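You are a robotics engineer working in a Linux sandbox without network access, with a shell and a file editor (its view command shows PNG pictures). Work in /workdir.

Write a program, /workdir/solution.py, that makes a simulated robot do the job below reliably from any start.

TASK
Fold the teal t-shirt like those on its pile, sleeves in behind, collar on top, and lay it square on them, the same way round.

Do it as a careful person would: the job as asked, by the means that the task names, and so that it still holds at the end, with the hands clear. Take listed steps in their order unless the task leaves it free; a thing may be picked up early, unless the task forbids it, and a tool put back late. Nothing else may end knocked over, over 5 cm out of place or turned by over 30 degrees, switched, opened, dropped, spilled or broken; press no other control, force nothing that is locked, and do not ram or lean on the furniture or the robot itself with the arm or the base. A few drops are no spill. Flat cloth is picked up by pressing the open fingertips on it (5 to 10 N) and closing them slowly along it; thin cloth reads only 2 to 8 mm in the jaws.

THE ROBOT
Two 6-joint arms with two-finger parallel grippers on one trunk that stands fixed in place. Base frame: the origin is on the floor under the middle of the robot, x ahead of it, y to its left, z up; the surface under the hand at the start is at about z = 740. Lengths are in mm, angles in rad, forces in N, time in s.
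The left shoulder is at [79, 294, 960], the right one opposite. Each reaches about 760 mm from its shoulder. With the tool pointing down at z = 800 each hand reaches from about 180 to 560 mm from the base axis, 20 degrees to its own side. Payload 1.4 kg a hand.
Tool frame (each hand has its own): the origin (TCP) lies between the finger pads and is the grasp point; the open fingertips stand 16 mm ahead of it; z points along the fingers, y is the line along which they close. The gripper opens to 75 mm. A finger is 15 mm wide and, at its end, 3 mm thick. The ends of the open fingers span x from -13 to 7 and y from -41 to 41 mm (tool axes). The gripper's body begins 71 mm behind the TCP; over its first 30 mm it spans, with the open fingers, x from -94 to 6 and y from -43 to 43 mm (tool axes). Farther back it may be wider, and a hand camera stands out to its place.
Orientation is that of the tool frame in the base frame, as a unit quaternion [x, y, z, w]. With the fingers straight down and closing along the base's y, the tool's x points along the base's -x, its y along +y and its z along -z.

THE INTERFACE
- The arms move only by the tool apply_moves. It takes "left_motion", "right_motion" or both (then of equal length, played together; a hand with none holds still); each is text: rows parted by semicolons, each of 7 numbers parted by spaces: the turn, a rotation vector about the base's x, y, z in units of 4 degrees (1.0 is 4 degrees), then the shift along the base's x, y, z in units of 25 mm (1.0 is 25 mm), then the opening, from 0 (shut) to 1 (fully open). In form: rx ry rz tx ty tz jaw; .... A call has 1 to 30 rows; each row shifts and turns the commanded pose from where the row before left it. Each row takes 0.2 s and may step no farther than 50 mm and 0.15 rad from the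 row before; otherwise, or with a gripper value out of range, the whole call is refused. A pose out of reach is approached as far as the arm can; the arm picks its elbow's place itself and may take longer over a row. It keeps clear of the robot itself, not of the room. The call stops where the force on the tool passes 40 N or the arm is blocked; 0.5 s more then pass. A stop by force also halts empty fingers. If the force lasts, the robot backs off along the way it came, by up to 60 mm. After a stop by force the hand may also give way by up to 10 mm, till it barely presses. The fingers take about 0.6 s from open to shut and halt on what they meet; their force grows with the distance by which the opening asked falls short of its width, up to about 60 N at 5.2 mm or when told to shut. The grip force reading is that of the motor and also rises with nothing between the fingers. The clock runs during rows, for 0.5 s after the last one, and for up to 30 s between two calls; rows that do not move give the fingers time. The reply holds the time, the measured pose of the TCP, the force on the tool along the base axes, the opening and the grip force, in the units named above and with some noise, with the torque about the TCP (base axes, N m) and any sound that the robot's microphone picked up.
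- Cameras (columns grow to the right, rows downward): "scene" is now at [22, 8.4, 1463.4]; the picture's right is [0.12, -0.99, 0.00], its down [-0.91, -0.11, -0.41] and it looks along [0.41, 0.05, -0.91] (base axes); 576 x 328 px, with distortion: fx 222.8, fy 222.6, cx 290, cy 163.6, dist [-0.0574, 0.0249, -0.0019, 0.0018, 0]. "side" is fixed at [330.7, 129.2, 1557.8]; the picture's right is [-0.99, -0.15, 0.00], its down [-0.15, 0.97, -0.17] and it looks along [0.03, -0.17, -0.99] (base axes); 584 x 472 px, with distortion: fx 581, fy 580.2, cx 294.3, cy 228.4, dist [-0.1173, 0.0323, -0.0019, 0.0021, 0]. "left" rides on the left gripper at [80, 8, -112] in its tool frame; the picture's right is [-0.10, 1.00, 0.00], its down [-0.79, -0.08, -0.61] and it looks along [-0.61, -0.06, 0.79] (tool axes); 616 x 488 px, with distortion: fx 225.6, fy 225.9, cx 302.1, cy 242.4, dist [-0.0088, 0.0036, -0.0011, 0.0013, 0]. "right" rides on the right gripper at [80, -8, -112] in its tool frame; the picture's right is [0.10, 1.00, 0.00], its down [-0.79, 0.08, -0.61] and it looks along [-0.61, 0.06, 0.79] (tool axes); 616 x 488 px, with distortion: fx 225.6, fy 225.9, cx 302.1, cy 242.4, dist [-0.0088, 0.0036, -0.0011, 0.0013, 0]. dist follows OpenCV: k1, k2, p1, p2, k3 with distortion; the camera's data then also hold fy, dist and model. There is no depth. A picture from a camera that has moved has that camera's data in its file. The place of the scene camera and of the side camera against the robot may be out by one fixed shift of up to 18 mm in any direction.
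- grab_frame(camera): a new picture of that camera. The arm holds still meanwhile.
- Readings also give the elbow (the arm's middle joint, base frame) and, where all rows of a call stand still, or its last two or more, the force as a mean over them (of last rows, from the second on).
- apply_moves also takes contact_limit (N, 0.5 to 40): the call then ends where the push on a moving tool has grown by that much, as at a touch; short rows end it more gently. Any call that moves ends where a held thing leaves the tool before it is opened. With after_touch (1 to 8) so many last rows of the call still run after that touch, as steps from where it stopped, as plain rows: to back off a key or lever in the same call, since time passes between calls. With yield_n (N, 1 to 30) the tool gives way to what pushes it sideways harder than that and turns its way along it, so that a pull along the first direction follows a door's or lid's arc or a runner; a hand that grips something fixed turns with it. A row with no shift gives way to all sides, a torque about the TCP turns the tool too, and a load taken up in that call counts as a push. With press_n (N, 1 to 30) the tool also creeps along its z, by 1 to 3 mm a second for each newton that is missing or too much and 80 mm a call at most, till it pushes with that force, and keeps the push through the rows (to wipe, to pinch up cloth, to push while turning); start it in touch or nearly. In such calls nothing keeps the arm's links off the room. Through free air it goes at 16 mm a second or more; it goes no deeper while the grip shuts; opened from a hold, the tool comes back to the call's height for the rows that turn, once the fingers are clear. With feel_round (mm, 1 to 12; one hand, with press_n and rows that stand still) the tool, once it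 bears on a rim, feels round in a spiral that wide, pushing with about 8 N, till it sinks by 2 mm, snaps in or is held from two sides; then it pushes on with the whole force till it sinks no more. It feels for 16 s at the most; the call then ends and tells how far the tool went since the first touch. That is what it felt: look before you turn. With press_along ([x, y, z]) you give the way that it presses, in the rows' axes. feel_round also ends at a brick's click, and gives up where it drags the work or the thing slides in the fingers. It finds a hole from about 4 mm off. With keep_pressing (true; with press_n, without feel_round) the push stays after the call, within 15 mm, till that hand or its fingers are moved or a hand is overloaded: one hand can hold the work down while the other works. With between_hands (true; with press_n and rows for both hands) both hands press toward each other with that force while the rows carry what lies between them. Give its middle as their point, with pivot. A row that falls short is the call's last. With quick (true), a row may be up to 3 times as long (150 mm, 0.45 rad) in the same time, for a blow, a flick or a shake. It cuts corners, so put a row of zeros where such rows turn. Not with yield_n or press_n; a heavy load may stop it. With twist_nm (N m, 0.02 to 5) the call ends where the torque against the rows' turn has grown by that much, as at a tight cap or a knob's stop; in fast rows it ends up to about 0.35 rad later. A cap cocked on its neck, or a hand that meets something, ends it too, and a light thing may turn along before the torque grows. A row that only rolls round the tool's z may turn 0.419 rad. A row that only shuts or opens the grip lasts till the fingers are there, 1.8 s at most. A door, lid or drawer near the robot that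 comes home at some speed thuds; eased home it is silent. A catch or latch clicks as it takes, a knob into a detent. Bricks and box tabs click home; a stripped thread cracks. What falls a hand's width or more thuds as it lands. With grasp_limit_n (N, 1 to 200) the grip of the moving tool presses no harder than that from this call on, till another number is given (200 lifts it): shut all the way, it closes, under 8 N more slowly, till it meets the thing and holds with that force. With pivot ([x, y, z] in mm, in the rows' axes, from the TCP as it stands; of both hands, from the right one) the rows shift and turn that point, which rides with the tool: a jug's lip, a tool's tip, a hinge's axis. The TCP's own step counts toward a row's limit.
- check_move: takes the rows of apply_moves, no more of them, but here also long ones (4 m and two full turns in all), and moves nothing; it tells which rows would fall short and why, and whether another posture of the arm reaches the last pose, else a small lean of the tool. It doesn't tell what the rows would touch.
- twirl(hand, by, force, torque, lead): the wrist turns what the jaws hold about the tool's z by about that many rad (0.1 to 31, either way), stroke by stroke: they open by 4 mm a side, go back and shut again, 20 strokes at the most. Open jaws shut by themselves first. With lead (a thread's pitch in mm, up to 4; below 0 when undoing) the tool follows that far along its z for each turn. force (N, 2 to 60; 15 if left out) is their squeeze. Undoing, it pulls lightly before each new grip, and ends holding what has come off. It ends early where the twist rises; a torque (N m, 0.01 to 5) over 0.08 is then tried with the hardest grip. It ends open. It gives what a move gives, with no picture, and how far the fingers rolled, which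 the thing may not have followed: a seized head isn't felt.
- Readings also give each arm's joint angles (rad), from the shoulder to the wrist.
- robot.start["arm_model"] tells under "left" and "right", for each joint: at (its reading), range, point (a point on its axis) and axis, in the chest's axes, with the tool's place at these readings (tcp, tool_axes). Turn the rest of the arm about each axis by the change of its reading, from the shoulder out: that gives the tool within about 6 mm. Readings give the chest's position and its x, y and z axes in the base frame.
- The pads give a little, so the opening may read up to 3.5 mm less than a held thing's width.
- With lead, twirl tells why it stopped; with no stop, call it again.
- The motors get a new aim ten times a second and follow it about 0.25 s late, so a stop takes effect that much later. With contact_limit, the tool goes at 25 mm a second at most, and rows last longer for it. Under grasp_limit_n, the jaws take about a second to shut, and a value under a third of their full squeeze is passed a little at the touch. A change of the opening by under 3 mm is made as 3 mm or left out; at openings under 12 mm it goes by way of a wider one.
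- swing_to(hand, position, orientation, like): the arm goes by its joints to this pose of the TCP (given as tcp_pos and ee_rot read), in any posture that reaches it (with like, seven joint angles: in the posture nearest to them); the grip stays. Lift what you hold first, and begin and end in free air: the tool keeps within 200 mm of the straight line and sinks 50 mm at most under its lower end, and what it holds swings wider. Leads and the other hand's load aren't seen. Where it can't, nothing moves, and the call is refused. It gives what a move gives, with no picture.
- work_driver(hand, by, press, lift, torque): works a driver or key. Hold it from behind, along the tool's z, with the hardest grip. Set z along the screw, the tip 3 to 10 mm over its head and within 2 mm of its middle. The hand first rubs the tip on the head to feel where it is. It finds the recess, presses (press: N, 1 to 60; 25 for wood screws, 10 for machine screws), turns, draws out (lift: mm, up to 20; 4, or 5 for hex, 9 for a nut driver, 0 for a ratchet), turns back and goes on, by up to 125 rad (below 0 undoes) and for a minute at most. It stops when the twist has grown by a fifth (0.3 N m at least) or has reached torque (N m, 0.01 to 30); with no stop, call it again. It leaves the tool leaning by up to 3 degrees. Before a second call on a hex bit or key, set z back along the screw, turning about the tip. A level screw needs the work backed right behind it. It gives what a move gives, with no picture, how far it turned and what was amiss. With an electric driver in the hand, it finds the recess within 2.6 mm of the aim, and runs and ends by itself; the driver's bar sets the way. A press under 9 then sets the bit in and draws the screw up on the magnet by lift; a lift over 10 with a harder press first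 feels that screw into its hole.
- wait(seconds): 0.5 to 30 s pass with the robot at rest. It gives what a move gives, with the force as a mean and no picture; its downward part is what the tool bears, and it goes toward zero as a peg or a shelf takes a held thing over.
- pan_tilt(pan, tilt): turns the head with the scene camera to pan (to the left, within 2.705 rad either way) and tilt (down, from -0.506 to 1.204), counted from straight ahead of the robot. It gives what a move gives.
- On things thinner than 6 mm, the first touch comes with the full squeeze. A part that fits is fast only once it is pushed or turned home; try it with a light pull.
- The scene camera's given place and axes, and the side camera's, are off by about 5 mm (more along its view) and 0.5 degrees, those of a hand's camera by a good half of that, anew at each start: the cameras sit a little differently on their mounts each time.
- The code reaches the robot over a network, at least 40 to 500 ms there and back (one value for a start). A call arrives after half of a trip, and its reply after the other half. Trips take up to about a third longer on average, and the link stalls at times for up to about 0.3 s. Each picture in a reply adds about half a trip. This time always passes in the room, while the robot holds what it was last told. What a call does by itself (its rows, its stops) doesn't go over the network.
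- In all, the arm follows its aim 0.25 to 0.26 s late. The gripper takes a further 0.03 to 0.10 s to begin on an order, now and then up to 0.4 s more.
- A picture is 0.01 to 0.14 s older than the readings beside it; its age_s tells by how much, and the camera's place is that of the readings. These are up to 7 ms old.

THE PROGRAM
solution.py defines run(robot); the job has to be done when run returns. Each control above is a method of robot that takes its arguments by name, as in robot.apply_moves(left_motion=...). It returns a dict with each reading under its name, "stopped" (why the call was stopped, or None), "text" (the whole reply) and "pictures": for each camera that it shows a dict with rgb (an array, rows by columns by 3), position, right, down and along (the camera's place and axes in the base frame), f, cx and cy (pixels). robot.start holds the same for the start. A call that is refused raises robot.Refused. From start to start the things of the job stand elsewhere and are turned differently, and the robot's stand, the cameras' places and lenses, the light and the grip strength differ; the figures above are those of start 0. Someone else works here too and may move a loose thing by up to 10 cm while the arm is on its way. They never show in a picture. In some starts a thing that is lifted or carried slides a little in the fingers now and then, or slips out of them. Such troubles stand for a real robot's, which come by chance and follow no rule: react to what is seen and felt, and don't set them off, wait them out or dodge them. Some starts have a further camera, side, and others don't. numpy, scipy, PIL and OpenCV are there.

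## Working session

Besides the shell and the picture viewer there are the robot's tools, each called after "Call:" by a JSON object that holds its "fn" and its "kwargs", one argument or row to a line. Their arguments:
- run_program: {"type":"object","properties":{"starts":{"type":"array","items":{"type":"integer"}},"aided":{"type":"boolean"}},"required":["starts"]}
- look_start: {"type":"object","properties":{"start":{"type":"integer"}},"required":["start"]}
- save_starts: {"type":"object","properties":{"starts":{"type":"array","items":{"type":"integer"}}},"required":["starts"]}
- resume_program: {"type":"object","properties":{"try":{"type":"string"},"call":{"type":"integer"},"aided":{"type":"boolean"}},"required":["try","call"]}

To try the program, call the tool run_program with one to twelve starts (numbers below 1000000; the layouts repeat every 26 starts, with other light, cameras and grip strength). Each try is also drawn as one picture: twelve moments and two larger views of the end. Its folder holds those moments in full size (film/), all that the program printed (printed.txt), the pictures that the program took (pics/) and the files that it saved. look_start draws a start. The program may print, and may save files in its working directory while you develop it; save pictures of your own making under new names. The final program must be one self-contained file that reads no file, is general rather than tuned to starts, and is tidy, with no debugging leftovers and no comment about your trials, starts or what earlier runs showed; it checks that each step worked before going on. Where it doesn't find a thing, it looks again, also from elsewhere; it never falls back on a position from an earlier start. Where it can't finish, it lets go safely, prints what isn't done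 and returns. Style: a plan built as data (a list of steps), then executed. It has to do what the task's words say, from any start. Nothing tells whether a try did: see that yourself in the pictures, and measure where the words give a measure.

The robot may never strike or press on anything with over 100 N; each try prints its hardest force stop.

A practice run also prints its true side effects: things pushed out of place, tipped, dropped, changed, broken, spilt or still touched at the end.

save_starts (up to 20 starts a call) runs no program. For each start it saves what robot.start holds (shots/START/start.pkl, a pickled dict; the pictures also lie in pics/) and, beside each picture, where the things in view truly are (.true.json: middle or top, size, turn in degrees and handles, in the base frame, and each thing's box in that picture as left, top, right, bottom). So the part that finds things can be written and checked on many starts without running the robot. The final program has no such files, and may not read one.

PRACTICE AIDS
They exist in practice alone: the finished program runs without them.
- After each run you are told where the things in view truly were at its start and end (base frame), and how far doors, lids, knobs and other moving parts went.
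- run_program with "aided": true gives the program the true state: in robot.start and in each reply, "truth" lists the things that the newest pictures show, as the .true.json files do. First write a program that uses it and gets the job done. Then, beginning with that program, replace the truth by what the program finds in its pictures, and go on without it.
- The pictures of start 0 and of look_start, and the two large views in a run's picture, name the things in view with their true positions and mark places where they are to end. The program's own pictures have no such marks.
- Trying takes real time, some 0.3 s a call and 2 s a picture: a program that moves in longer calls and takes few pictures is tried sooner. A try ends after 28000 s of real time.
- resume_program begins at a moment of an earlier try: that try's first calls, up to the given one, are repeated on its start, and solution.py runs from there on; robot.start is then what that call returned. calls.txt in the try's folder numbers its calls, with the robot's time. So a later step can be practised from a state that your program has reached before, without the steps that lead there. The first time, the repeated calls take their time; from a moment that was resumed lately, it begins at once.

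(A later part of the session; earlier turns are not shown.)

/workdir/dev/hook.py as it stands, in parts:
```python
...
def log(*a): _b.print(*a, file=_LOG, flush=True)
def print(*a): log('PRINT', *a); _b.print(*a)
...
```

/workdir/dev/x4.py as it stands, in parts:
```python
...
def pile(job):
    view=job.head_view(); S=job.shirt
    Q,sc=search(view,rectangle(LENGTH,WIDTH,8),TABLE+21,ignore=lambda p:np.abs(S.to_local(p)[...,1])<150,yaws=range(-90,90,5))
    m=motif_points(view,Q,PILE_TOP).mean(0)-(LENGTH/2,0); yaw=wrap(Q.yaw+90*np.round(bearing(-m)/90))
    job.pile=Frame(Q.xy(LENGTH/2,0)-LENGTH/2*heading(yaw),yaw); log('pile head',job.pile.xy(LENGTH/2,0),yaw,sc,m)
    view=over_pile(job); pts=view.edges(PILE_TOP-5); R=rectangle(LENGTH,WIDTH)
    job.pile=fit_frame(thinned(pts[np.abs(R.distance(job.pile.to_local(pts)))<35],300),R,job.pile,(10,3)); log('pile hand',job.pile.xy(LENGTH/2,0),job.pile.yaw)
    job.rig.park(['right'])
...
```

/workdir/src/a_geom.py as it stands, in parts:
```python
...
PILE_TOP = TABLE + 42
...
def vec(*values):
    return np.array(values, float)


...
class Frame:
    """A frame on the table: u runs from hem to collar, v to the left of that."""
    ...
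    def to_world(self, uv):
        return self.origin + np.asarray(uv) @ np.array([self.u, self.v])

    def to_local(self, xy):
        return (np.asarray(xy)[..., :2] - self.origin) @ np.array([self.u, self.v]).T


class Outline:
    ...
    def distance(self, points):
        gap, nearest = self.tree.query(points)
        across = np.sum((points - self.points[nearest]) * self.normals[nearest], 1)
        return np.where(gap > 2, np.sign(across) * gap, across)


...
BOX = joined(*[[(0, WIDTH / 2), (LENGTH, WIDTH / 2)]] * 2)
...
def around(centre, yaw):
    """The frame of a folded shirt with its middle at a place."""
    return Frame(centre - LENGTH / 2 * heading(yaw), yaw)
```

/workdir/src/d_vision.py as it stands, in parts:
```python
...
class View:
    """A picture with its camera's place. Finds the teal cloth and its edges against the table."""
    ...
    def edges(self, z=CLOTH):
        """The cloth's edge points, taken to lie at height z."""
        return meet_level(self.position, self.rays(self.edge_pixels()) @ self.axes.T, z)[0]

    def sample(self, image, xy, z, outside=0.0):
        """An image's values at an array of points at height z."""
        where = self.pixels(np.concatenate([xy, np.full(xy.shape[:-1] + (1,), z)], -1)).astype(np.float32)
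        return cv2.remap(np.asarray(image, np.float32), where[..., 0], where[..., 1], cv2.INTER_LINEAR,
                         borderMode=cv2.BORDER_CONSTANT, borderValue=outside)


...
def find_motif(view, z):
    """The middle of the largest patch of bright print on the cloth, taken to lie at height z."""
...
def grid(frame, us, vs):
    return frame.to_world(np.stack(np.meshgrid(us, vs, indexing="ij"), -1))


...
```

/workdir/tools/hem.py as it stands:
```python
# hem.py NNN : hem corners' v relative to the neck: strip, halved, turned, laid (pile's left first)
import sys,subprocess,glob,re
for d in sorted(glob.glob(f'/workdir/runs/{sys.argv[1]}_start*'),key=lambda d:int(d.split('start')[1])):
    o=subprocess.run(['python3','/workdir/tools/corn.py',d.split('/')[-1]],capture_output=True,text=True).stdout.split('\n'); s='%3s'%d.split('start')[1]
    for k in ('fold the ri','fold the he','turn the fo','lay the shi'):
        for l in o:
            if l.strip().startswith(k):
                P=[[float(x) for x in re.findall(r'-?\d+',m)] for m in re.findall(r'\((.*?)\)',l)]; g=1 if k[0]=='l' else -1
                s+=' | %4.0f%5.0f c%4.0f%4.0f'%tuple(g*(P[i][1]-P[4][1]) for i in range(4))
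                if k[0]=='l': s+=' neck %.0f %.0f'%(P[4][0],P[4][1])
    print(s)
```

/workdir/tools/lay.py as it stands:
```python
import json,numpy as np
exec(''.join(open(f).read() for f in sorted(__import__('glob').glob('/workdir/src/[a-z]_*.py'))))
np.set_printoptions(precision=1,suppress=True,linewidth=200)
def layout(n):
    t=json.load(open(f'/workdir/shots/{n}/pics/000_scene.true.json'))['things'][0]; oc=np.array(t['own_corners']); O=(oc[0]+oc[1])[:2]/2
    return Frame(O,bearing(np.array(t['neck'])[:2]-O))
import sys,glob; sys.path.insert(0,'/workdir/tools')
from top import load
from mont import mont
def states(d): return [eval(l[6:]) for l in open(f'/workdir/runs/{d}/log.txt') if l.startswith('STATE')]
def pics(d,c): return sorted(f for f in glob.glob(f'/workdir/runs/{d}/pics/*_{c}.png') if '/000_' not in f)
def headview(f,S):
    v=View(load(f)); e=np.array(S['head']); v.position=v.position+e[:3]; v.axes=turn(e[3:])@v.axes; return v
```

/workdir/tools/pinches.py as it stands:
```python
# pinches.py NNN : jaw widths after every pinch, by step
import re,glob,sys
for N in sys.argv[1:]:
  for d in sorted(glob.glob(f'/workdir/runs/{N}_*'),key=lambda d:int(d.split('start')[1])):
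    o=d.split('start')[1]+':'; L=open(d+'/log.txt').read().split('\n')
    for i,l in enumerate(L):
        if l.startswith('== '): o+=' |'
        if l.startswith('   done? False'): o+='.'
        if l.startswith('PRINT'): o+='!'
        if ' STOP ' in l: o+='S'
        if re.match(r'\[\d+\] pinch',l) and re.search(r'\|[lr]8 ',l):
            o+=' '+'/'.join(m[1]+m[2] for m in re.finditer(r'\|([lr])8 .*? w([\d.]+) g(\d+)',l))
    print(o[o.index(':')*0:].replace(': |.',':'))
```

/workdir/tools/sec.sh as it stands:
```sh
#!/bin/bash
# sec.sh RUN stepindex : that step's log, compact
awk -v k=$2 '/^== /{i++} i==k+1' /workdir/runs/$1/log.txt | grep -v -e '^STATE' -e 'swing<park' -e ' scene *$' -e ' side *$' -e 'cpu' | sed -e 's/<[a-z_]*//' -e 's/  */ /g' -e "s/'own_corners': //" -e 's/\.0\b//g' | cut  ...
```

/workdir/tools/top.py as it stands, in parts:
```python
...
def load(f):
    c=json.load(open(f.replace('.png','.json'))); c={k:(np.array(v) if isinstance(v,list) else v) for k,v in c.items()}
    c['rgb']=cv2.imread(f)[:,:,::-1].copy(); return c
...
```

```bash
cd /workdir && python3 tools/hem.py 047; cat tools/corn.py; python3 tools/corn.py 047_start43 047_start48 047_start54 047_start41; python3 tools/pinches.py 047 | cut -c1-220
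```

```text
 39 |   26  -50 c  53 -62 |   -3  -35 c  55 -60 |   -2  -37 c  58 -56 |   28  -21 c  61 -51 neck 235 -12
 40 |   31  -35 c  44 -57 |   15  -38 c  46 -54 |   16  -39 c  48 -52 |   35  -16 c  49 -48 neck 211 3
 41 |   32  -41 c  42 -45 |   30  -25 c  47 -41 |   29  -26 c  47 -42 |   46  -11 c  51 -42 neck 210 -16
 43 |    7  -56 c  46 -66 |  -13  -56 c  49 -66 |  -12  -60 c  52 -64 |   15  -41 c  67 -43 neck 209 -35
 44 |   39  -64 c  42 -58 |   21  -52 c  44 -57 |   20  -55 c  45 -57 |   53  -31 c  46 -47 neck 248 -4
 45 |   58  -53 c  55 -55 |   27  -47 c  55 -54 |   24  -48 c  57 -53 |   34  -51 c  56 -53 neck 227 2
 46 |   45  -53 c  48 -56 |   14  -53 c  48 -56 |   19  -52 c  54 -51 |   50  -65 c  47 -50 neck 227 8
 47 |   58  -44 c  57 -42 |   22  -36 c  57 -42 |   20  -38 c  57 -41 |   58   -9 c  62 -28 neck 224 -11
 48 |   38  -28 c  59 -54 |   -3  -21 c  63 -54 |   -1  -30 c  64 -53 |   12  -34 c  54 -57 neck 222 15
 49 |   27  -50 c  43 -57 |   -4  -47 c  44 -57 |   -5  -47 c  47 -55 |   15  -37 c  44 -54 neck 221 9
 54 |   23  -42 c  21 -60 |    8  -54 c  25 -59 |   10  -52 c  29 -56 |    5  -65 c  14 -66 neck 228 35
111 |   42  -41 c  53 -55 |   25  -33 c  53 -55
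# corn.py RUN... : true own corners after each step, in the frame of the thing worked on
import sys,numpy as np
for d in sys.argv[1:]:
    L=open(f'/workdir/runs/{d}/log.txt').read().split('\n'); name=None; S=None; print(d)
    for i,l in enumerate(L):
        if l.startswith('== '): name=l[3:14]
        if l.startswith('STATE'):
            S=eval(l[6:]); T=[x for x in L[i:i+9] if x.startswith('   truth {')]
            if not T: continue
            T=eval(T[0][9:]); F=S['pile'] if S['laid'] else S['packet'] or S['shirt']
            P=[x for x in L[i:i+9] if x.startswith('   truth pile')]
            a=np.radians(F[2]); O=np.array(F[:2])
            if S['laid'] and P:
                c=eval(P[0][14:P[0].index(']')+1]); a=np.radians(float(P[0].split()[-1])); O=np.array(c[:2])-114.5*np.array([np.cos(a),np.sin(a)])
            R=np.array([[np.cos(a),np.sin(a)],[-np.sin(a),np.cos(a)]])
            f=lambda p:'(%4.0f%5.0f%3.0f)'%(*(R@(np.array(p[:2])-O)),p[2]-740)
            print('  %-11s'%name,*[f(p) for p in T['own_corners']],'neck',f(T['neck']),'top',T['top_z']-740)
047_start43
  look the ta ( -14 -164  2) ( -12  168  2) ( 336  251  3) ( 330 -254  3) neck ( 421   -2  2) top 8.0
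  draw the sh (  -9 -167  2) (  -8  166  2) ( 337  238  7) ( 318 -243  7) neck ( 415   -3  2) top 14.0
  turn the le (  -7 -170  2) (  28   73 14) ( 341  228  7) ( 325 -253  8) neck ( 422  -14  2) top 25.0
  fold the le (  -8 -170  2) (  16   51  6) ( 352  -61 10) ( 324 -249  8) neck ( 420   -7  2) top 27.0
  turn the ri (  -1  -63 20) (  16   58  6) ( 348  -62 10) ( 299 -235  8) neck ( 419   -8  2) top 29.0
  fold the ri (   1  -21  7) (  15   42  6) ( 348  -60 15) ( 353   52 20) neck ( 418  -14  2) top 34.0
  fold the he ( 182    3 14) ( 185   46 31) ( 116  -59 13) ( 116   56 15) neck ( 186  -10  2) top 44.0
  turn the fo ( 213   15 14) ( 215   63 28) ( 147  -49 13) ( 146   67 15) neck ( 217    3  2) top 44.0
  slide the p ( 213   15 14) ( 215   63 28) ( 147  -49 13) ( 146   67 15) neck ( 217    2  2) top 44.0
  lay the shi ( 199  -20 46) ( 186  -76 47) ( 157   32 66) ( 130  -78 61) neck ( 209  -35 45) top 77.0
  slide the p ( 207  -18 46) ( 196  -75 47) ( 164   33 66) ( 141  -78 60) neck ( 218  -34 45) top 77.0
047_start48
  look the ta (   6 -172  2) (   4  161  2) ( 350  249  3) ( 353 -256  3) neck ( 439   -3  2) top 8.0
  draw the sh (   8 -170  2) (   6  163  2) ( 349  235  6) ( 354 -247  3) neck ( 434   -1  2) top 16.0
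  turn the le (   8 -170  2) (  26   46 27) ( 333  224  7) ( 352 -251  3) neck ( 439   -5  2) top 28.0
  fold the le (  10 -171  2) (  27   36  5) ( 360  -64 13) ( 355 -242  2) neck ( 436    5  2) top 32.0
  turn the ri (  36  -33 11) (  27   42  5) ( 352  -64 13) ( 331 -238  2) neck ( 436   -1  2) top 31.0
  fold the ri (  35  -37 11) (  27   29  5) ( 354  -58 17) ( 371   55 14) neck ( 434    1  2) top 39.0
  fold the he ( 174    5 18) ( 140   23 55) ( 122  -61 10) ( 133   56  9) neck ( 204    2  2) top 61.0
  turn the fo ( 175    7 11) ( 164   36 50) ( 122  -58 10) ( 131   59  8) neck ( 201    6  2) top 61.0
  slide the p ( 175    7 11) ( 164   36 50) ( 122  -58 10) ( 131   59  8) neck ( 201    6  2) top 61.0
  lay the shi ( 191   27 50) ( 206  -19 48) ( 138   69 67) ( 163  -42 60) neck ( 222   15 44) top 79.0
  slide the p ( 180   28 50) ( 193  -18 48) ( 128   71 67) ( 149  -40 61) neck ( 210   16 44) top 79.0
047_start54
  look the ta (   2 -169  2) (  -0  163  2) ( 346  251  3) ( 348 -254  3) neck ( 435   -1  2) top 8.0
  draw the sh (  15 -164  3) (  12  166  3) ( 342  248  1) ( 338 -245  1) neck ( 437    1  2) top 13.0
  turn the le (  12 -174  2) (  10   39 17) ( 308  228  2) ( 340 -252  2) neck ( 433   -2  2) top 25.0
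  fold the le (  14 -181  2) (  13   31 17) ( 305  -35 14) ( 347 -253  2) neck ( 430   -1  2) top 28.0
  turn the ri (  28  -91 16) (  14   11 17) ( 309  -42 15) ( 338 -252  2) neck ( 432   -5  2) top 30.0
  fold the ri (  12  -34  8) (  11   31 17) ( 303  -32 14) ( 359   49 20) neck ( 428  -11  2) top 30.0
  fold the he ( 208  -17 12) ( 189   45  6) (  94  -34 12) ( 146   50 15) neck ( 216   -9  2) top 34.0
  turn the fo ( 208  -10 13) ( 187   52  5) (  93  -29 12) ( 147   56 15) neck ( 218    0  2) top 32.0
  slide the p ( 208  -10 13) ( 187   52  5) (  93  -29 12) ( 147   55 15) neck ( 218    0  2) top 32.0
  lay the shi ( 201   40 47) ( 190  -30 54) ( 106   49 55) ( 165  -31 57) neck ( 228   35 43) top 78.0
  slide the p ( 195   40 48) ( 182  -29 54) (  99   50 55) ( 157  -30 57) neck ( 223   35 43) top 78.0
047_start41
  look the ta (  -3 -171  2) (   2  162  2) ( 349  243  3) ( 342 -262  3) neck ( 433  -11  2) top 8.0
  draw the sh (  -3 -171  2) (   2  162  2) ( 341  231  9) ( 341 -252  8) neck ( 426  -10  2) top 14.0
  turn the le (  -3 -170  2) (  24   45 18) ( 330  218  9) ( 341 -255  8) neck ( 432  -13  2) top 25.0
  fold the le (   2 -172  2) (  29   30 16) ( 352  -68 18) ( 345 -242  8) neck ( 431   -3  2) top 33.0
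  turn the ri (  16  -41 17) (  30   36 17) ( 345  -66 18) ( 315 -234  9) neck ( 429   -6  2) top 32.0
  fold the ri (  17  -39 13) (  30   34 17) ( 342  -49 17) ( 352   38 21) neck ( 428   -7  2) top 38.0
  fold the he ( 188  -32  9) ( 152   23 30) ( 121  -49 14) ( 128   39 10) neck ( 206   -2  2) top 55.0
  turn the fo ( 194  -16  8) ( 161   39 27) ( 127  -34 14) ( 136   55  9) neck ( 214   13  2) top 54.0
  slide the p ( 194  -16  8) ( 161   39 27) ( 127  -34 14) ( 136   55  9) neck ( 214   13  2) top 54.0
  lay the shi ( 182   30 51) ( 133  -27 60) ( 132   35 57) ( 134  -58 60) neck ( 210  -16 43) top 74.0
  slide the p ( 180   36 50) ( 131  -21 60) ( 131   42 57) ( 132  -52 60) neck ( 208   -9 43) top 74.0
39: |. l2.5/r2.6 |. l2.4 |. l1.9 |. r2.0 |. r2.5 |. l1.5/r3.6 |. l6.0 |...... |. l6.3/r7.5 |.
40: |. l2.2/r2.5 |. l2.8 |. l1.7 |. r1.4S!. r0.0 r2.0 |. r1.7 |. l3.4/r4.8 |. l6.2 |. |. l7.8/r7.3 |.
41: |. l3.4/r2.8 |. l2.5 |. l0.0 l2.5 |. r1.6 |. r2.2 |. l4.0/r3.1 |. l6.5 |. |. l7.8/r7.8 |.
43: |. l3.2/r4.2. l3.1/r2.6 |. l1.7S! |. l1.3S!. l1.6 |. r2.6 |. r0.0 r2.3 |. l2.0/r4.3 |. l5.1 |. |. l5.5/r6.8 |.
44: |. l2.2/r3.8. l2.4/r2.2 |. l2.2 |. l1.6 |. r1.9 |. r1.9 |. l5.4/r2.4 |. l1.9 |.. |. l7.3/r5.9 |.S.
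45: |. l3.4/r3.8. l2.7/r3.0 |. l2.3 |. l1.5 |. r3.0 |. r1.5 |. l5.7/r4.6 |. l6.8 |. |. l6.8/r7.6 |.
46: |. l2.4/r2.4 |. l1.8 |. l2.4 |. r2.4 |. r2.4 |. l3.8/r3.5 |. l4.5 |..... |. l5.9/r7.3 |.....
47: |. l4.2/r3.8. l2.2/r2.2. l2.5/r2.0 |. l2.2 |. l1.8 |. r2.2 |. r1.5 |. l3.5/r3.5 |. l6.5 |. |. l7.2/r6.5 |.
48: |. l1.9/r2.7 |. l1.8 |. l0.0 l2.2 |. r0.0 r2.4 |. r2.4 |. l2.7/r4.5 |. l6.6 |. |. l7.0/r7.0 |.
49: |. l2.8/r2.8. l2.8/r3.5 |. l1.8 |. l1.6 |. r0.0 r5.2 |. r1.6 |. l3.0/r4.4 |. l3.2 |... |. l7.2/r7.7 |.
54: |. l2.6/r4.1. l3.8/r2.3 |. l2.0 |. l1.7 |. r1.7 |. r2.6 |. l2.9/r5.2 |. l5.5 |.. |. l7.0/r6.7 |.
111: |. l3.0/r2.7. l2.3/r1.9 |. l2.3 |. l1.9 |. r3.4 |. r1.9 |. l4.9/r0.0 r0.0 r0.0 r0.0!. l6.1/r0.0 r0.0 r0.0 r0.0!. l5.3/r0.0 r0.0 r0.0 r0.0!. l4.2/r0.0 r0.0 r0.0 r0.0!.
```

```bash
cd /workdir && cat tools/zoom.py tools/steps.py | cut -c1-260; cat dev/x16.py dev/mkres.py | cut -c1-220
```

```text
# zoom.py NNN starts steps : close top views after steps, in the frame of the thing worked on (side camera if there is one)
exec(open('/workdir/tools/steps.py').read().split("if __name__")[0])
from res import rect
rows=[]
for k in eval(sys.argv[3]):
    row=[]
    for s in sys.argv[2].split(','):
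        d=f'{sys.argv[1]}_start{s}'; St=states(d); k0=int(os.environ.get('K0',0)); j=k-k0
        if j>=len(St): row.append(np.zeros((330,280,3),np.uint8)); continue
        S=St[j]; z=795 if k>=9 else 752; F=S['pile'] if k>=9 else S['packet'] if k>=6 else S['shirt']
        c='side' if k<10 and pics(d,'side') and not os.environ.get('HEAD') else 'scene'
        f=[f for i,w,f in shots(d,c) if i==j and w.startswith('side<')][0]
        im=rect(cam(f,S),np.array(F[:2]),F[2],z,(280,-50) if k>=6 else (490,-30),(140,-140),box=k>=6); cv2.putText(im,f'{s}:{k}',(2,14),0,.5,(0,255,255)); row.append(im)
    rows.append(np.hstack(row))
cv2.imwrite('/workdir/view/a.png',np.vstack(rows))
# steps.py NNN starts steps [scale]: head picture after each step, as a top view
exec(open('/workdir/tools/lay.py').read())
import os,re; from top import top
def shots(d,cam):
    """[(step index, caller, file)]"""
    F=pics(d,cam); o=[]; k=-1
    for l in open(f'/workdir/runs/{d}/log.txt'):
        if l.startswith('== '): k+=1
        m=re.match(r'\[\d+\] (\S+) '+cam+r'\s*$',l)
        if m: o.append((k,m.group(1),F[len(o)] if len(o)<len(F) else None))
    return o
def cam(f,S):
    c=load(f)
    if 'scene' in f: e=np.array(S['head']); c['position']=c['position']+e[:3]; c['right'],c['down'],c['along']=(turn(e[3:])@np.array([c['right'],c['down'],c['along']]).T).T
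    return c
if __name__=='__main__':
  steps=eval(sys.argv[3]); sc=float(sys.argv[4]) if len(sys.argv)>4 else 5; ims=[];lab=[]
  X=eval(os.environ.get('X','(170,850)'));Y=eval(os.environ.get('Y','(-680,380)'))
  for s in sys.argv[2].split(','):
    d=f'{sys.argv[1]}_start{s}'; S=states(d)[0]; L={k:f for k,w,f in shots(d,'scene') if w.startswith('side<')}
    for k in steps:
        ims.append(top(cam(L[k],S),750,X,Y,sc,grid=False) if L.get(k) else np.zeros((9,9,3),np.uint8)); lab.append(f'{s}:{k}')
  mont(ims,'/workdir/view/a.png',len(steps),None,lab)
def run(robot):
    global SLEEVE_REST, CORNER_REST
    v=VAR.get(robot.start['pictures']['scene']['f'],0)
    CORNER_REST,SLEEVE_REST=[((30,70),(352,-46)),((16,72),(348,-46)),((24,58),(356,-46))][v]
    log('variant',v); dev_run(robot,PLAN)
VAR={242.7: 0, 288.2: 0, 224.3: 0, 209.6: 0, 247.7: 1, 231.9: 1, 248.9: 1, 240.4: 1, 234.9: 2, 263.6: 2, 286.6: 2, 224.5: 2}
import sys
# mkres.py run index -> prints the STATE line as python
L=[l for l in open(f'/workdir/runs/{sys.argv[1]}/log.txt') if l.startswith('STATE')]
s=L[int(sys.argv[2])][6:].strip(); print('S0 =',s); print('resume at call',eval(s)['n'],file=sys.stderr)
```

```bash
cd /workdir && python3 tools/zoom.py 047 43,48,54,47,39 '[7,8,9]' && python3 -c "
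import cv2,numpy as np
b=cv2.imread('view/a.png');a=np.hstack([cv2.imread(f'runs/047_start{s}/top1.png') for s in (43,48,54,47,39)])
for i in range(5): cv2.rectangle(a,(46+280*i,46),(234+280*i,275),(0,0,255),1)
im=np.vstack([b[:330],b[660:],a]);cv2.imwrite('view/a.png',cv2.resize(im,None,fx=.85,fy=.85,interpolation=cv2.INTER_AREA))"
```

```text
(no output)
```

View /workdir/view/a.png

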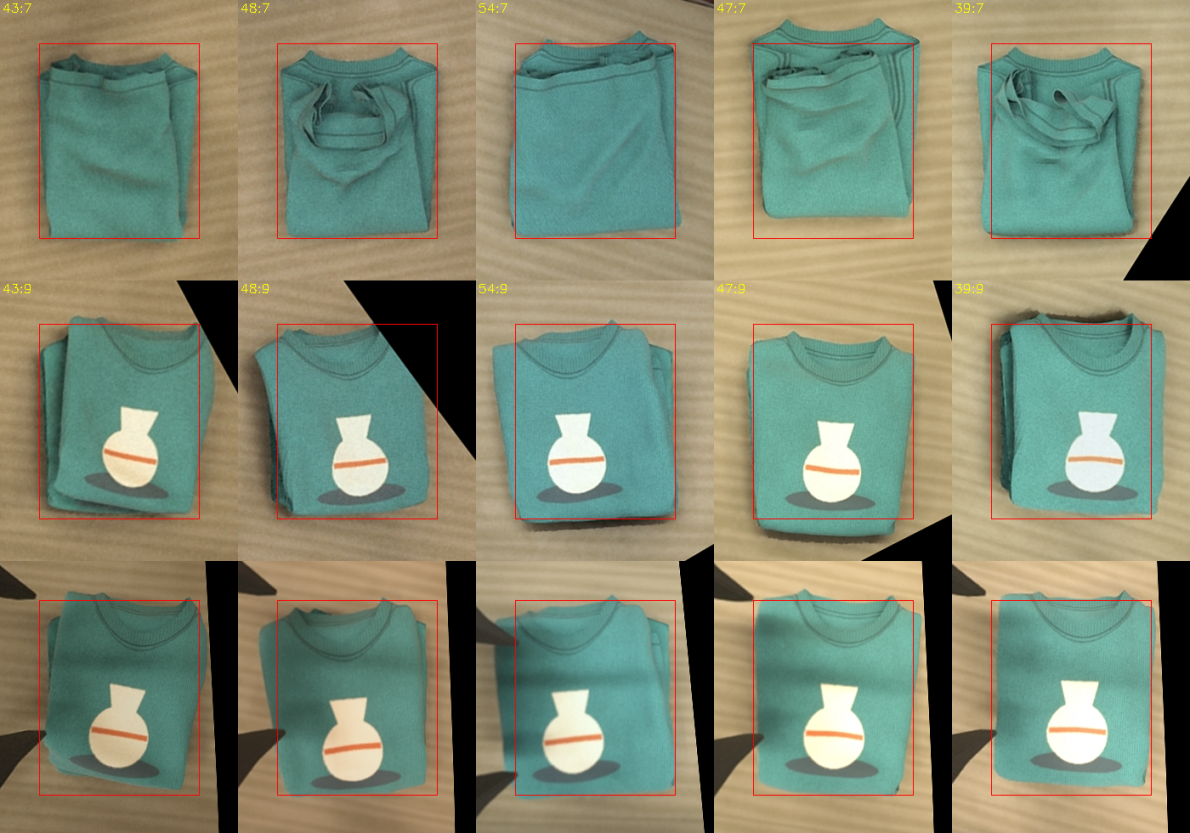

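```bash
cd /workdir && f=$(ls shots/*/pics/*scene*.true.json | head -1); python3 -c "
import json,sys
d=json.load(open('$f'))
for t in (d if isinstance(d,list) else d.get('things',d)): print(json.dumps(t)[:900])"; cat runs/047_start44/printed.txt | head; ls runs/047_start44/film; cat tools/hang.py | cut -c1-200
```

```text
{"name": "teal t-shirt", "centre": [473.0, 32.0, 742.0], "corners": [[239.0, 195.0, 742.0], [245.0, -138.0, 742.0], [592.0, -218.0, 743.0], [583.0, 287.0, 743.0]], "top_z": 748.0, "own_corners": [[245.0, -138.0, 742.0], [239.0, 195.0, 742.0], [583.0, 287.0, 743.0], [592.0, -218.0, 743.0]], "lies_open": 1.0, "neck": [676.0, 36.0, 742.0], "box": [234, 88, 339, 197]}
00_0s.png
01_34s.png
02_81s.png
03_115s.png
04_155s.png
05_185s.png
06_247s.png
07_253s.png
08_283s.png
09_313s.png
10_361s.png
11_384s.png
exec(open('/workdir/tools/steps.py').read().split("if __name__")[0])
from res import rect; from top import proj
rows=[[],[]]
for d in sys.argv[1:]:
    St=states(d); S=St[0]
    c='side' if pics(d,'side') else 'scene'
    f=[f for i,w,f in shots(d,c) if i==0 and w.startswith('side<')][0]
    rows[0].append(rect(cam(f,S),np.array(S['packet'][:2]),S['packet'][2],755,(268,-32),(130,-130))[::-1,::-1])
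    f=[f for i,w,f in shots(d,'scene') if w.startswith('head_view<lay')][0]
    C=cam(f,S); P=np.array(S['pile'][:2])+180*np.array([np.cos(np.radians(S['pile'][2])),np.sin(np.radians(S['pile'][2]))])
    u,v=proj(C,np.array([[*P,800.]]))[0].astype(int)
    rows[1].append(cv2.resize(C['rgb'][v-50:v+40,u-52:u+52,::-1],(260,225),interpolation=cv2.INTER_CUBIC))
cv2.imwrite('/workdir/view/a.png',np.vstack([np.hstack(r) for r in rows]))
```

```bash
cd /workdir && python3 tools/corn.py 047_start44 047_start39 | grep -v "the le\|the ri\|look\|draw"; python3 -c "
import cv2,numpy as np
S=(44,39,45,46,40,41,49)
a=np.hstack([cv2.imread(f'runs/047_start{s}/top1.png') for s in S])
for i in range(len(S)): cv2.rectangle(a,(46+280*i,46),(234+280*i,275),(0,0,255),1)
cv2.imwrite('view/a.png',cv2.resize(a,None,fx=.8,fy=.8,interpolation=cv2.INTER_AREA))"
```

```text
047_start44
  fold the he ( 197  -22 16) ( 177   51 26) ( 153  -45  8) ( 135   56 11) neck ( 227   -1  2) top 46.0
  turn the fo ( 179  -25 14) ( 156   50 26) ( 137  -50  8) ( 117   52 13) neck ( 210   -5  2) top 38.0
  slide the p ( 179  -25 14) ( 156   50 26) ( 136  -50  8) ( 117   52 13) neck ( 209   -5  2) top 38.0
  lay the shi ( 206   49 46) ( 167  -35 58) ( 179   42 60) ( 154  -51 60) neck ( 248   -4 43) top 75.0
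  slide the p ( 189   46 46) ( 153  -39 57) ( 162   39 60) ( 139  -56 60) neck ( 232   -6 42) top 74.0
047_start39
  fold the he ( 156   -1 41) ( 167   31 38) ( 141  -59  6) ( 137   56 10) neck ( 211   -4  2) top 60.0
  turn the fo ( 161    4 41) ( 171   39 33) ( 145  -56  6) ( 137   58  9) neck ( 212    2  2) top 55.0
  slide the p ( 160    4 41) ( 171   39 34) ( 144  -56  6) ( 136   58 10) neck ( 212    2  2) top 54.0
  lay the shi ( 207   16 50) ( 172  -33 48) ( 175   49 65) ( 161  -63 59) neck ( 235  -12 43) top 75.0
  slide the p ( 198    9 50) ( 161  -39 48) ( 167   43 65) ( 148  -68 59) neck ( 226  -21 43) top 75.0
```

View /workdir/view/a.png

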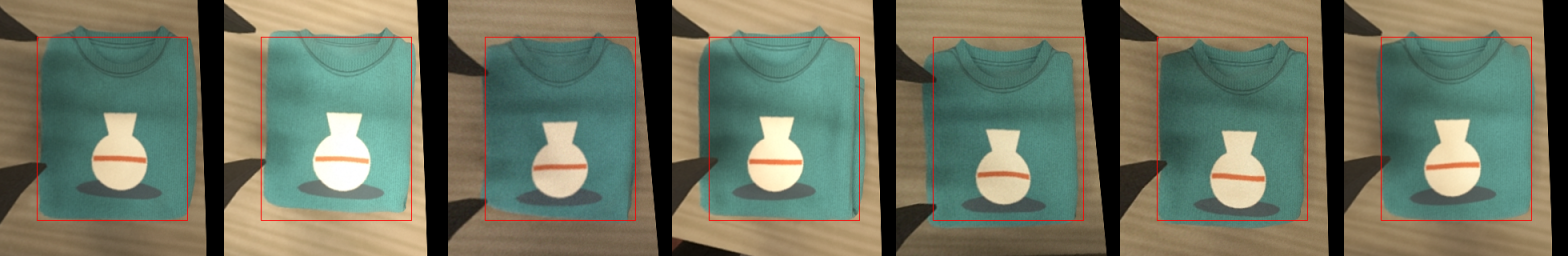

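```bash
cd /workdir && ls runs/*/top1.pkl | wc -l && cat > tools/collar0.py <<'E'
import sys,glob,pickle
exec(''.join(open(f).read() for f in sorted(glob.glob('/workdir/src/[a-z]_*.py'))))
ims=[]
for s in (45,46,41,49):
    p=pickle.load(open(f'/workdir/runs/047_start{s}/top1.pkl','rb')); v=View(p); pile=Frame(p['pile'][:2],p['pile'][2])
    P=grid(pile,np.arange(260,140,-.4),np.arange(100,-100,-.4))
    g=v.sample(np.log(v.rgb[...,1]+5),P,PILE_TOP+8); d=cv2.GaussianBlur(g,(0,0),10)-cv2.GaussianBlur(g,(0,0),1.5)
    im=cv2.cvtColor(np.clip(128+d*900,0,255).astype(np.uint8),cv2.COLOR_GRAY2BGR)
    for u in range(160,260,20): im[int((260-u)/.4),:12]=(0,0,255)
    for vv in range(-80,81,20): im[:12,int((100-vv)/.4)]=(0,0,255)
    ims.append(im)
cv2.imwrite('/workdir/view/a.png',np.vstack([np.hstack(ims[:2]),np.hstack(ims[2:])]))
E
python3 tools/collar0.py
```

```text
50
```

View /workdir/view/a.png

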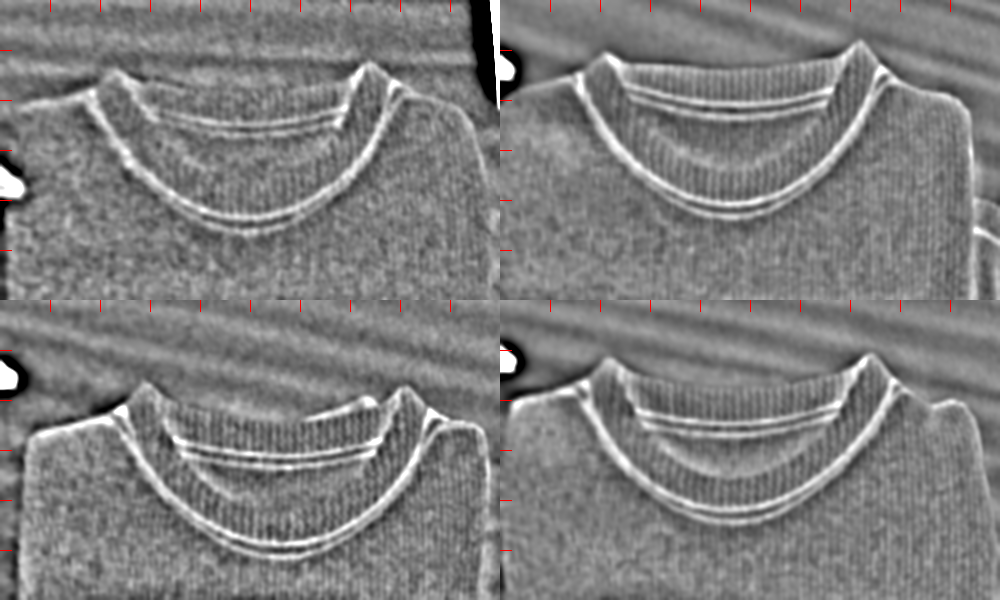

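```bash
cd /workdir && cat > tools/collar.py <<'E'
import sys,glob,pickle,re
exec(''.join(open(f).read() for f in sorted(glob.glob('/workdir/src/[a-z]_*.py'))))
def find_collar(view, frame, z):
    us, vs = np.arange(100, 300.0), np.arange(-140, 141.0)
    places = grid(frame, us, vs)
    shade = view.sample(np.log(view.rgb[..., 1] + 5), places, z)
    lines = np.clip(cv2.GaussianBlur(shade, (0, 0), 5) - cv2.GaussianBlur(shade, (0, 0), 1.5), -0.05, 0.05)
    lines *= cv2.erode((view.sample(view.teal, places, z) > 0.3).astype(np.uint8), np.ones((9, 9)))
    across = np.arange(-54, 55, 3.0)
    seam = np.c_[0.0105 * across**2 + 9.4e-7 * across**4, across]
    best = (-np.inf, None)
    for yaw in range(-16, 17, 2):
        kernel = np.zeros((81, 141), np.uint8)
        cv2.polylines(kernel, [np.round(Frame((12, 70), yaw).to_world(seam)[:, ::-1]).astype(np.int32)], False, 1, 2)
        S=cv2.matchTemplate(lines, kernel.astype(np.float32) / kernel.sum(), cv2.TM_CCORR)
        _, score, _, (j, i) = cv2.minMaxLoc(S)
        if score > best[0]:
            S[max(0,i-14):i+14,max(0,j-22):j+22]=0
            best = (score, (us[i + 12], vs[j + 70], yaw),S.max())
    return best
for f in sorted(glob.glob(f'/workdir/runs/{sys.argv[1]}/top1.pkl')):
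    p=pickle.load(open(f,'rb')); v=View(p); pile=Frame(p['pile'][:2],p['pile'][2])
    s,c,s2=find_collar(v,pile,PILE_TOP+8)
    L=open(f.replace('top1.pkl','log.txt')).read().split('== lay')[-1].split('== ')[0].split('\n')
    T=[x for x in L if x.startswith('   truth {')]; n=pile.to_local(eval(T[-1][9:])['neck'])
    try: m=pile.to_local(find_motif(v,PILE_TOP+15))
    except Trouble: m=(0,0)
    e=pile.to_local(v.edges(PILE_TOP+8)); e=e[BOX.distance(e)<120]
    print(f.split('/')[-2].replace('_start',':').ljust(8),'%.3f/%.3f c %3.0f %3.0f y%3.0f | true %3.0f %3.0f | m %3.0f %3.0f | over L%3.0f R%3.0f far%3.0f near%3.0f'%(s,s2,*c,*n,*m,np.percentile(e[:,1],97)-94.5,-np.percentile(e[:,1],3)-94.5,np.percentile(e[:,0],97)-229,-np.percentile(e[:,0],3)))
E
python3 tools/collar.py '*'
```

```text
Traceback (most recent call last):
  File "/workdir/tools/collar.py", line 23, in <module>
    s,c,s2=find_collar(v,pile,PILE_TOP+8)
           ~~~~~~~~~~~^^^^^^^^^^^^^^^^^^^
  File "/workdir/tools/collar.py", line 15, in find_collar
    S=cv2.matchTemplate(lines, kernel.astype(np.float32) / kernel.sum(), cv2.TM_CCORR)
cv2.error: OpenCV(4.12.0) /io/opencv/modules/imgproc/src/templmatch.cpp:1168: error: (-215:Assertion failed) (depth == CV_8U || depth == CV_32F) && type == _templ.type() && _img.dims() <= 2 in function 'matchTemplate'
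```

```bash
cd /workdir && sed -i 's|kernel.astype(np.float32) / kernel.sum()|(kernel / kernel.sum()).astype(np.float32)|' tools/collar.py && python3 tools/collar.py '*'
```

```text
040:0    0.044/0.018 c 152   4 y -2 | true 205  -2 | m  54  -1 | over L  6 R -9 far-12 near 10
040:10   0.049/0.018 c 156  -3 y  8 | true 208   5 | m  59   1 | over L 11 R  8 far -9 near  3
040:18   0.037/0.011 c 179  -9 y -6 | true 234  -6 | m  82  -9 | over L -9 R  6 far  3 near  9
040:2    0.042/0.018 c 162  16 y -6 | true 219   9 | m  63   1 | over L 12 R  1 far -6 near  5
040:20   0.046/0.017 c 171  -1 y -8 | true 216  -9 | m  71   5 | over L -1 R  4 far  2 near -0
040:3    0.048/0.019 c 169   3 y -6 | true 223  -9 | m  69  -1 | over L 16 R -5 far  1 near -0
040:4    0.045/0.012 c 172  -8 y-14 | true 217 -18 | m  73  -6 | over L  1 R  9 far -3 near  8
040:5    0.037/0.009 c 169 -15 y  2 | true 210   0 | m  72 -15 | over L-13 R  7 far -9 near 10
040:6    0.043/0.017 c 165  25 y  4 | true 216  30 | m  68  12 | over L 13 R -4 far -3 near -3
040:7    0.044/0.019 c 175   6 y -6 | true 231   4 | m  79   2 | over L 18 R  1 far  5 near -1
040:8    0.045/0.013 c 175  -9 y-12 | true 227 -14 | m  76  -1 | over L  2 R 11 far  1 near  4
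042:10   0.047/0.014 c 183  -3 y  2 | true 233  -0 | m  86   2 | over L 13 R 15 far 10 near -4
042:29   0.041/0.012 c 159  -8 y -6 | true 206 -14 | m  59 -10 | over L -9 R  6 far-10 near  5
042:3    0.047/0.026 c 164  11 y  0 | true 220   7 | m  66   2 | over L 12 R -6 far -4 near  5
042:33   0.045/0.018 c 165  28 y 14 | true 216  48 | m  68  25 | over L 30 R  5 far -1 near  8
042:36   0.038/0.013 c 174  -5 y-14 | true 218 -17 | m  73  -0 | over L -6 R  4 far  2 near  7
042:55   0.048/0.020 c 160   6 y  4 | true 216   9 | m  63   9 | over L 16 R  9 far -6 near  8
042:59   0.048/0.018 c 161  11 y 12 | true 217  35 | m  63  11 | over L 24 R  9 far -3 near 10
042:62   0.048/0.015 c 177  -7 y -2 | true 224  -9 | m  79  -0 | over L  4 R 14 far  5 near -3
042:7    0.041/0.012 c 176  30 y 14 | true 230  50 | m  80  14 | over L 34 R  6 far 14 near  3
042:81   0.042/0.016 c 169  -7 y 14 | true 223   8 | m  69   9 | over L  3 R  4 far -2 near 10
042:85   0.047/0.017 c 184   9 y 14 | true 240  33 | m  87  11 | over L 21 R  7 far 17 near  6
042:88   0.045/0.019 c 173 -17 y -2 | true 222 -22 | m  77  -2 | over L  2 R 16 far  5 near  1
043:14   0.041/0.023 c 158   7 y  6 | true 209  10 | m  60 -11 | over L  3 R  3 far -4 near 15
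043:15   0.040/0.012 c 170  33 y-14 | true 216  11 | m  67  20 | over L  6 R -7 far -6 near  5
043:17   0.037/0.013 c 181  -8 y -8 | true 227 -12 | m  81 -10 | over L-12 R  9 far  4 near  1
043:19   0.043/0.016 c 165   2 y-14 | true 221 -14 | m  64   3 | over L-10 R  5 far -5 near 13
043:21   0.031/0.016 c 201  51 y  8 | true 236  63 | m 100  39 | over L 19 R 14 far 20 near  5
043:22   0.041/0.017 c 159  14 y  8 | true 220  20 | m  59  13 | over L 15 R -9 far -7 near  3
043:24   0.043/0.016 c 165  -9 y -2 | true 206 -12 | m  66 -14 | over L  2 R  8 far -2 near  5
043:25   0.041/0.018 c 169   7 y  6 | true 220  12 | m  70   2 | over L 11 R -6 far -1 near  1
045:11   0.044/0.022 c 181   1 y  6 | true 237   8 | m  84  12 | over L  7 R  2 far  8 near -4
045:12   0.042/0.013 c 180   1 y  4 | true 232   2 | m  81  11 | over L  6 R -3 far  3 near  1
045:15   0.041/0.017 c 161 -14 y 16 | true 233 354 | m  68  -2 | over L-11 R -8 far-10 near-18
045:16   0.040/0.021 c 170 -13 y -4 | true 217  -9 | m  75  -4 | over L  5 R  9 far  3 near  8
045:17   0.041/0.010 c 196 -18 y 10 | true 234  -4 | m  98 -13 | over L  9 R 14 far  5 near -3
045:21   0.048/0.018 c 172   2 y -4 | true 220   2 | m  72   8 | over L  7 R -0 far  1 near -3
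045:22   0.047/0.019 c 168  18 y -4 | true 228  12 | m  68   6 | over L 22 R-10 far -2 near -1
045:24   0.038/0.011 c 179 -13 y -4 | true 218 -14 | m  81  -9 | over L -2 R  9 far  3 near  1
047:39   0.037/0.011 c 185 -17 y  2 | true 235 -12 | m  84  -8 | over L -4 R  4 far  8 near-10
047:40   0.036/0.018 c 161  11 y -4 | true 211   3 | m  65   6 | over L 13 R -8 far -7 near  9
047:41   0.039/0.013 c 161 -20 y  8 | true 210 -16 | m  62  -8 | over L -2 R  0 far -8 near 10
047:43   0.045/0.015 c 177 -17 y-14 | true 209 -35 | m  78  -1 | over L -9 R  9 far  7 near -7
047:44   0.042/0.016 c 181 -18 y  6 | true 248  -4 | m  84  -9 | over L -3 R 12 far 11 near  1
047:45   0.043/0.013 c 173  -7 y  8 | true 227   2 | m  74   0 | over L  3 R  1 far  1 near  2
047:46   0.047/0.014 c 179   0 y  8 | true 227   8 | m  81  10 | over L 12 R  7 far  7 near  0
047:47   0.038/0.013 c 179  -1 y-14 | true 224 -11 | m  78  -2 | over L -2 R  8 far  6 near  0
047:48   0.045/0.015 c 162  27 y -4 | true 222  15 | m  63   6 | over L 20 R-13 far -4 near  0
047:49   0.042/0.017 c 175  14 y -6 | true 221   9 | m  76   4 | over L  5 R  3 far  4 near  1
047:54   0.041/0.016 c 171  36 y  2 | true 228  35 | m  73  25 | over L 22 R -1 far -1 near  4
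```

```bash
cd /workdir && cat > tools/collar.py <<'E'
import sys,glob,pickle,re
exec(''.join(open(f).read() for f in sorted(glob.glob('/workdir/src/[a-z]_*.py'))))
def find_collar(view, frame, z, yaws):
    us, vs = np.arange(100, 300.0), np.arange(-140, 141.0)
    places = grid(frame, us, vs)
    shade = view.sample(np.log(view.rgb[..., 1] + 5), places, z)
    lines = np.clip(cv2.GaussianBlur(shade, (0, 0), 5) - cv2.GaussianBlur(shade, (0, 0), 1.5), -0.05, 0.05)
    lines *= cv2.erode((view.sample(view.teal, places, z) > 0.3).astype(np.uint8), np.ones((9, 9)))
    across = np.arange(-54, 55, 3.0)
    seam = np.c_[0.0105 * across**2 + 9.4e-7 * across**4-52, across]
    best = (-np.inf, None)
    for yaw in yaws:
        kernel = np.zeros((71, 141), np.uint8)
        cv2.polylines(kernel, [np.round(Frame((62, 70), yaw).to_world(seam)[:, ::-1]).astype(np.int32)], False, 1, 2)
        S=cv2.matchTemplate(lines, (kernel / kernel.sum()).astype(np.float32), cv2.TM_CCORR)
        _, score, _, (j, i) = cv2.minMaxLoc(S)
        if score > best[0]:
            S[max(0,i-14):i+14,max(0,j-22):j+22]=0
            best = (score, (us[i + 62], vs[j + 70]),S.max())
    return best
R=[]
for f in sorted(glob.glob(f'/workdir/runs/{sys.argv[1]}/top1.pkl')):
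    if '045_start15' in f: continue
    p=pickle.load(open(f,'rb')); v=View(p); pile=Frame(p['pile'][:2],p['pile'][2])
    L=open(f.replace('top1.pkl','log.txt')).read().split('== lay')[-1].split('== ')[0].split('\n')
    T=[x for x in L if x.startswith('   truth {')]; n=pile.to_local(eval(T[-1][9:])['neck'])
    P=[x for x in L if x.startswith('   truth pile')][-2:]; P=[(eval(x[14:x.index(']')+1]),float(x.split()[-1])) for x in P]; c,y=max(P,key=lambda p:p[0][2])
    n2=around(vec(*c[:2]),y).to_local(eval(T[-1][9:])['neck'])
    r=[]
    for yaws in ([0],range(-12,13,6)):
        s,c,s2=find_collar(v,pile,PILE_TOP+8,yaws); r+=[s*1e3,s2*1e3,*(c-n),*(c-n2)]
    R.append(r+[*n2])
R=np.array(R); np.set_printoptions(precision=1,suppress=True,linewidth=200)
for f in (np.mean,np.std,np.min,np.max): print(f(R,0))
E
python3 tools/collar.py '*'
```

```text
Traceback (most recent call last):
  File "/workdir/tools/collar.py", line 27, in <module>
    P=[x for x in L if x.startswith('   truth pile')][-2:]; P=[(eval(x[14:x.index(']')+1]),float(x.split()[-1])) for x in P]; c,y=max(P,key=lambda p:p[0][2])
                                                                                                                                  ~~~^^^^^^^^^^^^^^^^^^^^^^^^
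ValueError: max() iterable argument is empty
```

```bash
cd /workdir && sed -i "s|P=\[x for x in L if x.startswith('   truth pile')\]\[-2:\];|P=[x for x in open(f.replace('top1.pkl','log.txt')).read().split('== slide the pile back')[0].split('\\\\n') if x.startswith('   truth pile')][-2:];|" tools/collar.py && python3 tools/collar.py '*'; grep -c "truth pile" runs/047_start43/log.txt; tools/sec.sh 047_start43 9 200 | tail -n 12
```

```text
60
[198] carry t=343 |l30 [645 -62 868] e[-2 2 -7] F[ 1 -1 -0] w2.1 g57 |r30 [ 651 -187 867] e[-2 -1 -8] F[ 4 -1 -0] w6 g10
[199] carry t=345 |l5 [641 -91 868] e[-2 1 -7] F[ 2 -2 -1] w2.1 g58 |r5 [ 647 -215 867] e[-3 -1 -8] F[ 3 -1 0] w6 g11
[200] lay_on_pile t=351 |l27 [ 338 -109 800] e[ 1 -1 -3] F[ 1 -0 1] w2.1 g57 |r27 [ 344 -230 798] e[ 1 0 -5] F[1 0 0] w5.9 g9
[201] let_go t=352 |l1 [ 336 -107 798] e[-1 1 -5] F[ 0 -1 -0] w36.1 g0 |r1 [ 343 -230 798] e[ 0 -0 -5] F[ 1 -0 -0] w35.9 g0
[202] let_go t=355 |l9 [ 303 -109 881] e[-1 1 -7] F[ 0 1 -0] w36.1 g0 |r9 [ 309 -231 882] e[-1 -0 -7] F[ 0 0 -1] w35.9 g0
[204] swing t=366 |r25 [ 451 -126 930] e[-3 0 -7] F[0 0 2] w74.9 g0
[205] hand_view right
 done? True
 est shirt [259. -1.] 1; packet [543. 59.] -193; pile [ 436. -164.] 3; base [ 452. -176.] 6; home [ 402. -485.] -19
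 truth {[[522, -179, 786], [512, -236, 787], [477, -129, 806], [456, -241, 801]], 'neck': [533, -194, 785], 'top_z': 817}
 est shirt [259. -1.] 1; packet [543. 59.] -193; pile [ 436. -164.] 3; base [ 452. -176.] 6; home [ 402. -485.] -19
 truth {[[522, -179, 786], [512, -236, 787], [477, -129, 806], [456, -241, 801]], 'neck': [533, -194, 785], 'top_z': 817}Traceback (most recent call last):
  File "/workdir/tools/collar.py", line 27, in <module>
    P=[x for x in open(f.replace('top1.pkl','log.txt')).read().split('== slide the pile back')[0].split('\n') if x.startswith('   truth pile')][-2:]; P=[(eval(x[14:x.index(']')+1]),float(x.split()[-1])) for x in P]; c,y=max(P,key=lambda p:p[0][2])
                                                                                                                                                                                                                            ~~~^^^^^^^^^^^^^^^^^^^^^^^^
ValueError: max() iterable argument is empty
```

```bash
cd /workdir && sed -i "s|c,y=max(P,key=lambda p:p\[0\]\[2\])|c,y=max(P,key=lambda p:p[0][2]) if P else (middle(pile),pile.yaw)|" tools/collar.py && python3 tools/collar.py '*'
```

```text
[  40.7   15.9    0.8   -1.3   23.4 -258.9   42.4   15.8    1.1   -1.2   23.7 -258.8  199.4  261.5]
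[ 4.2  3.6  6.6  4.8 73.9 73.3  3.8  3.4  6.5  4.9 73.8 73.4 71.2 72.3]
[  29.9    9.2  -16.1  -12.1  -81.2 -410.4   30.6    9.2  -15.1  -13.   -80.2 -411.4  -34.8   -9.4]
[ 47.7  26.2  17.6   7.9 264.8   0.4  48.2  26.2  17.6   7.9 264.8   1.4 290.2 423.4]
```

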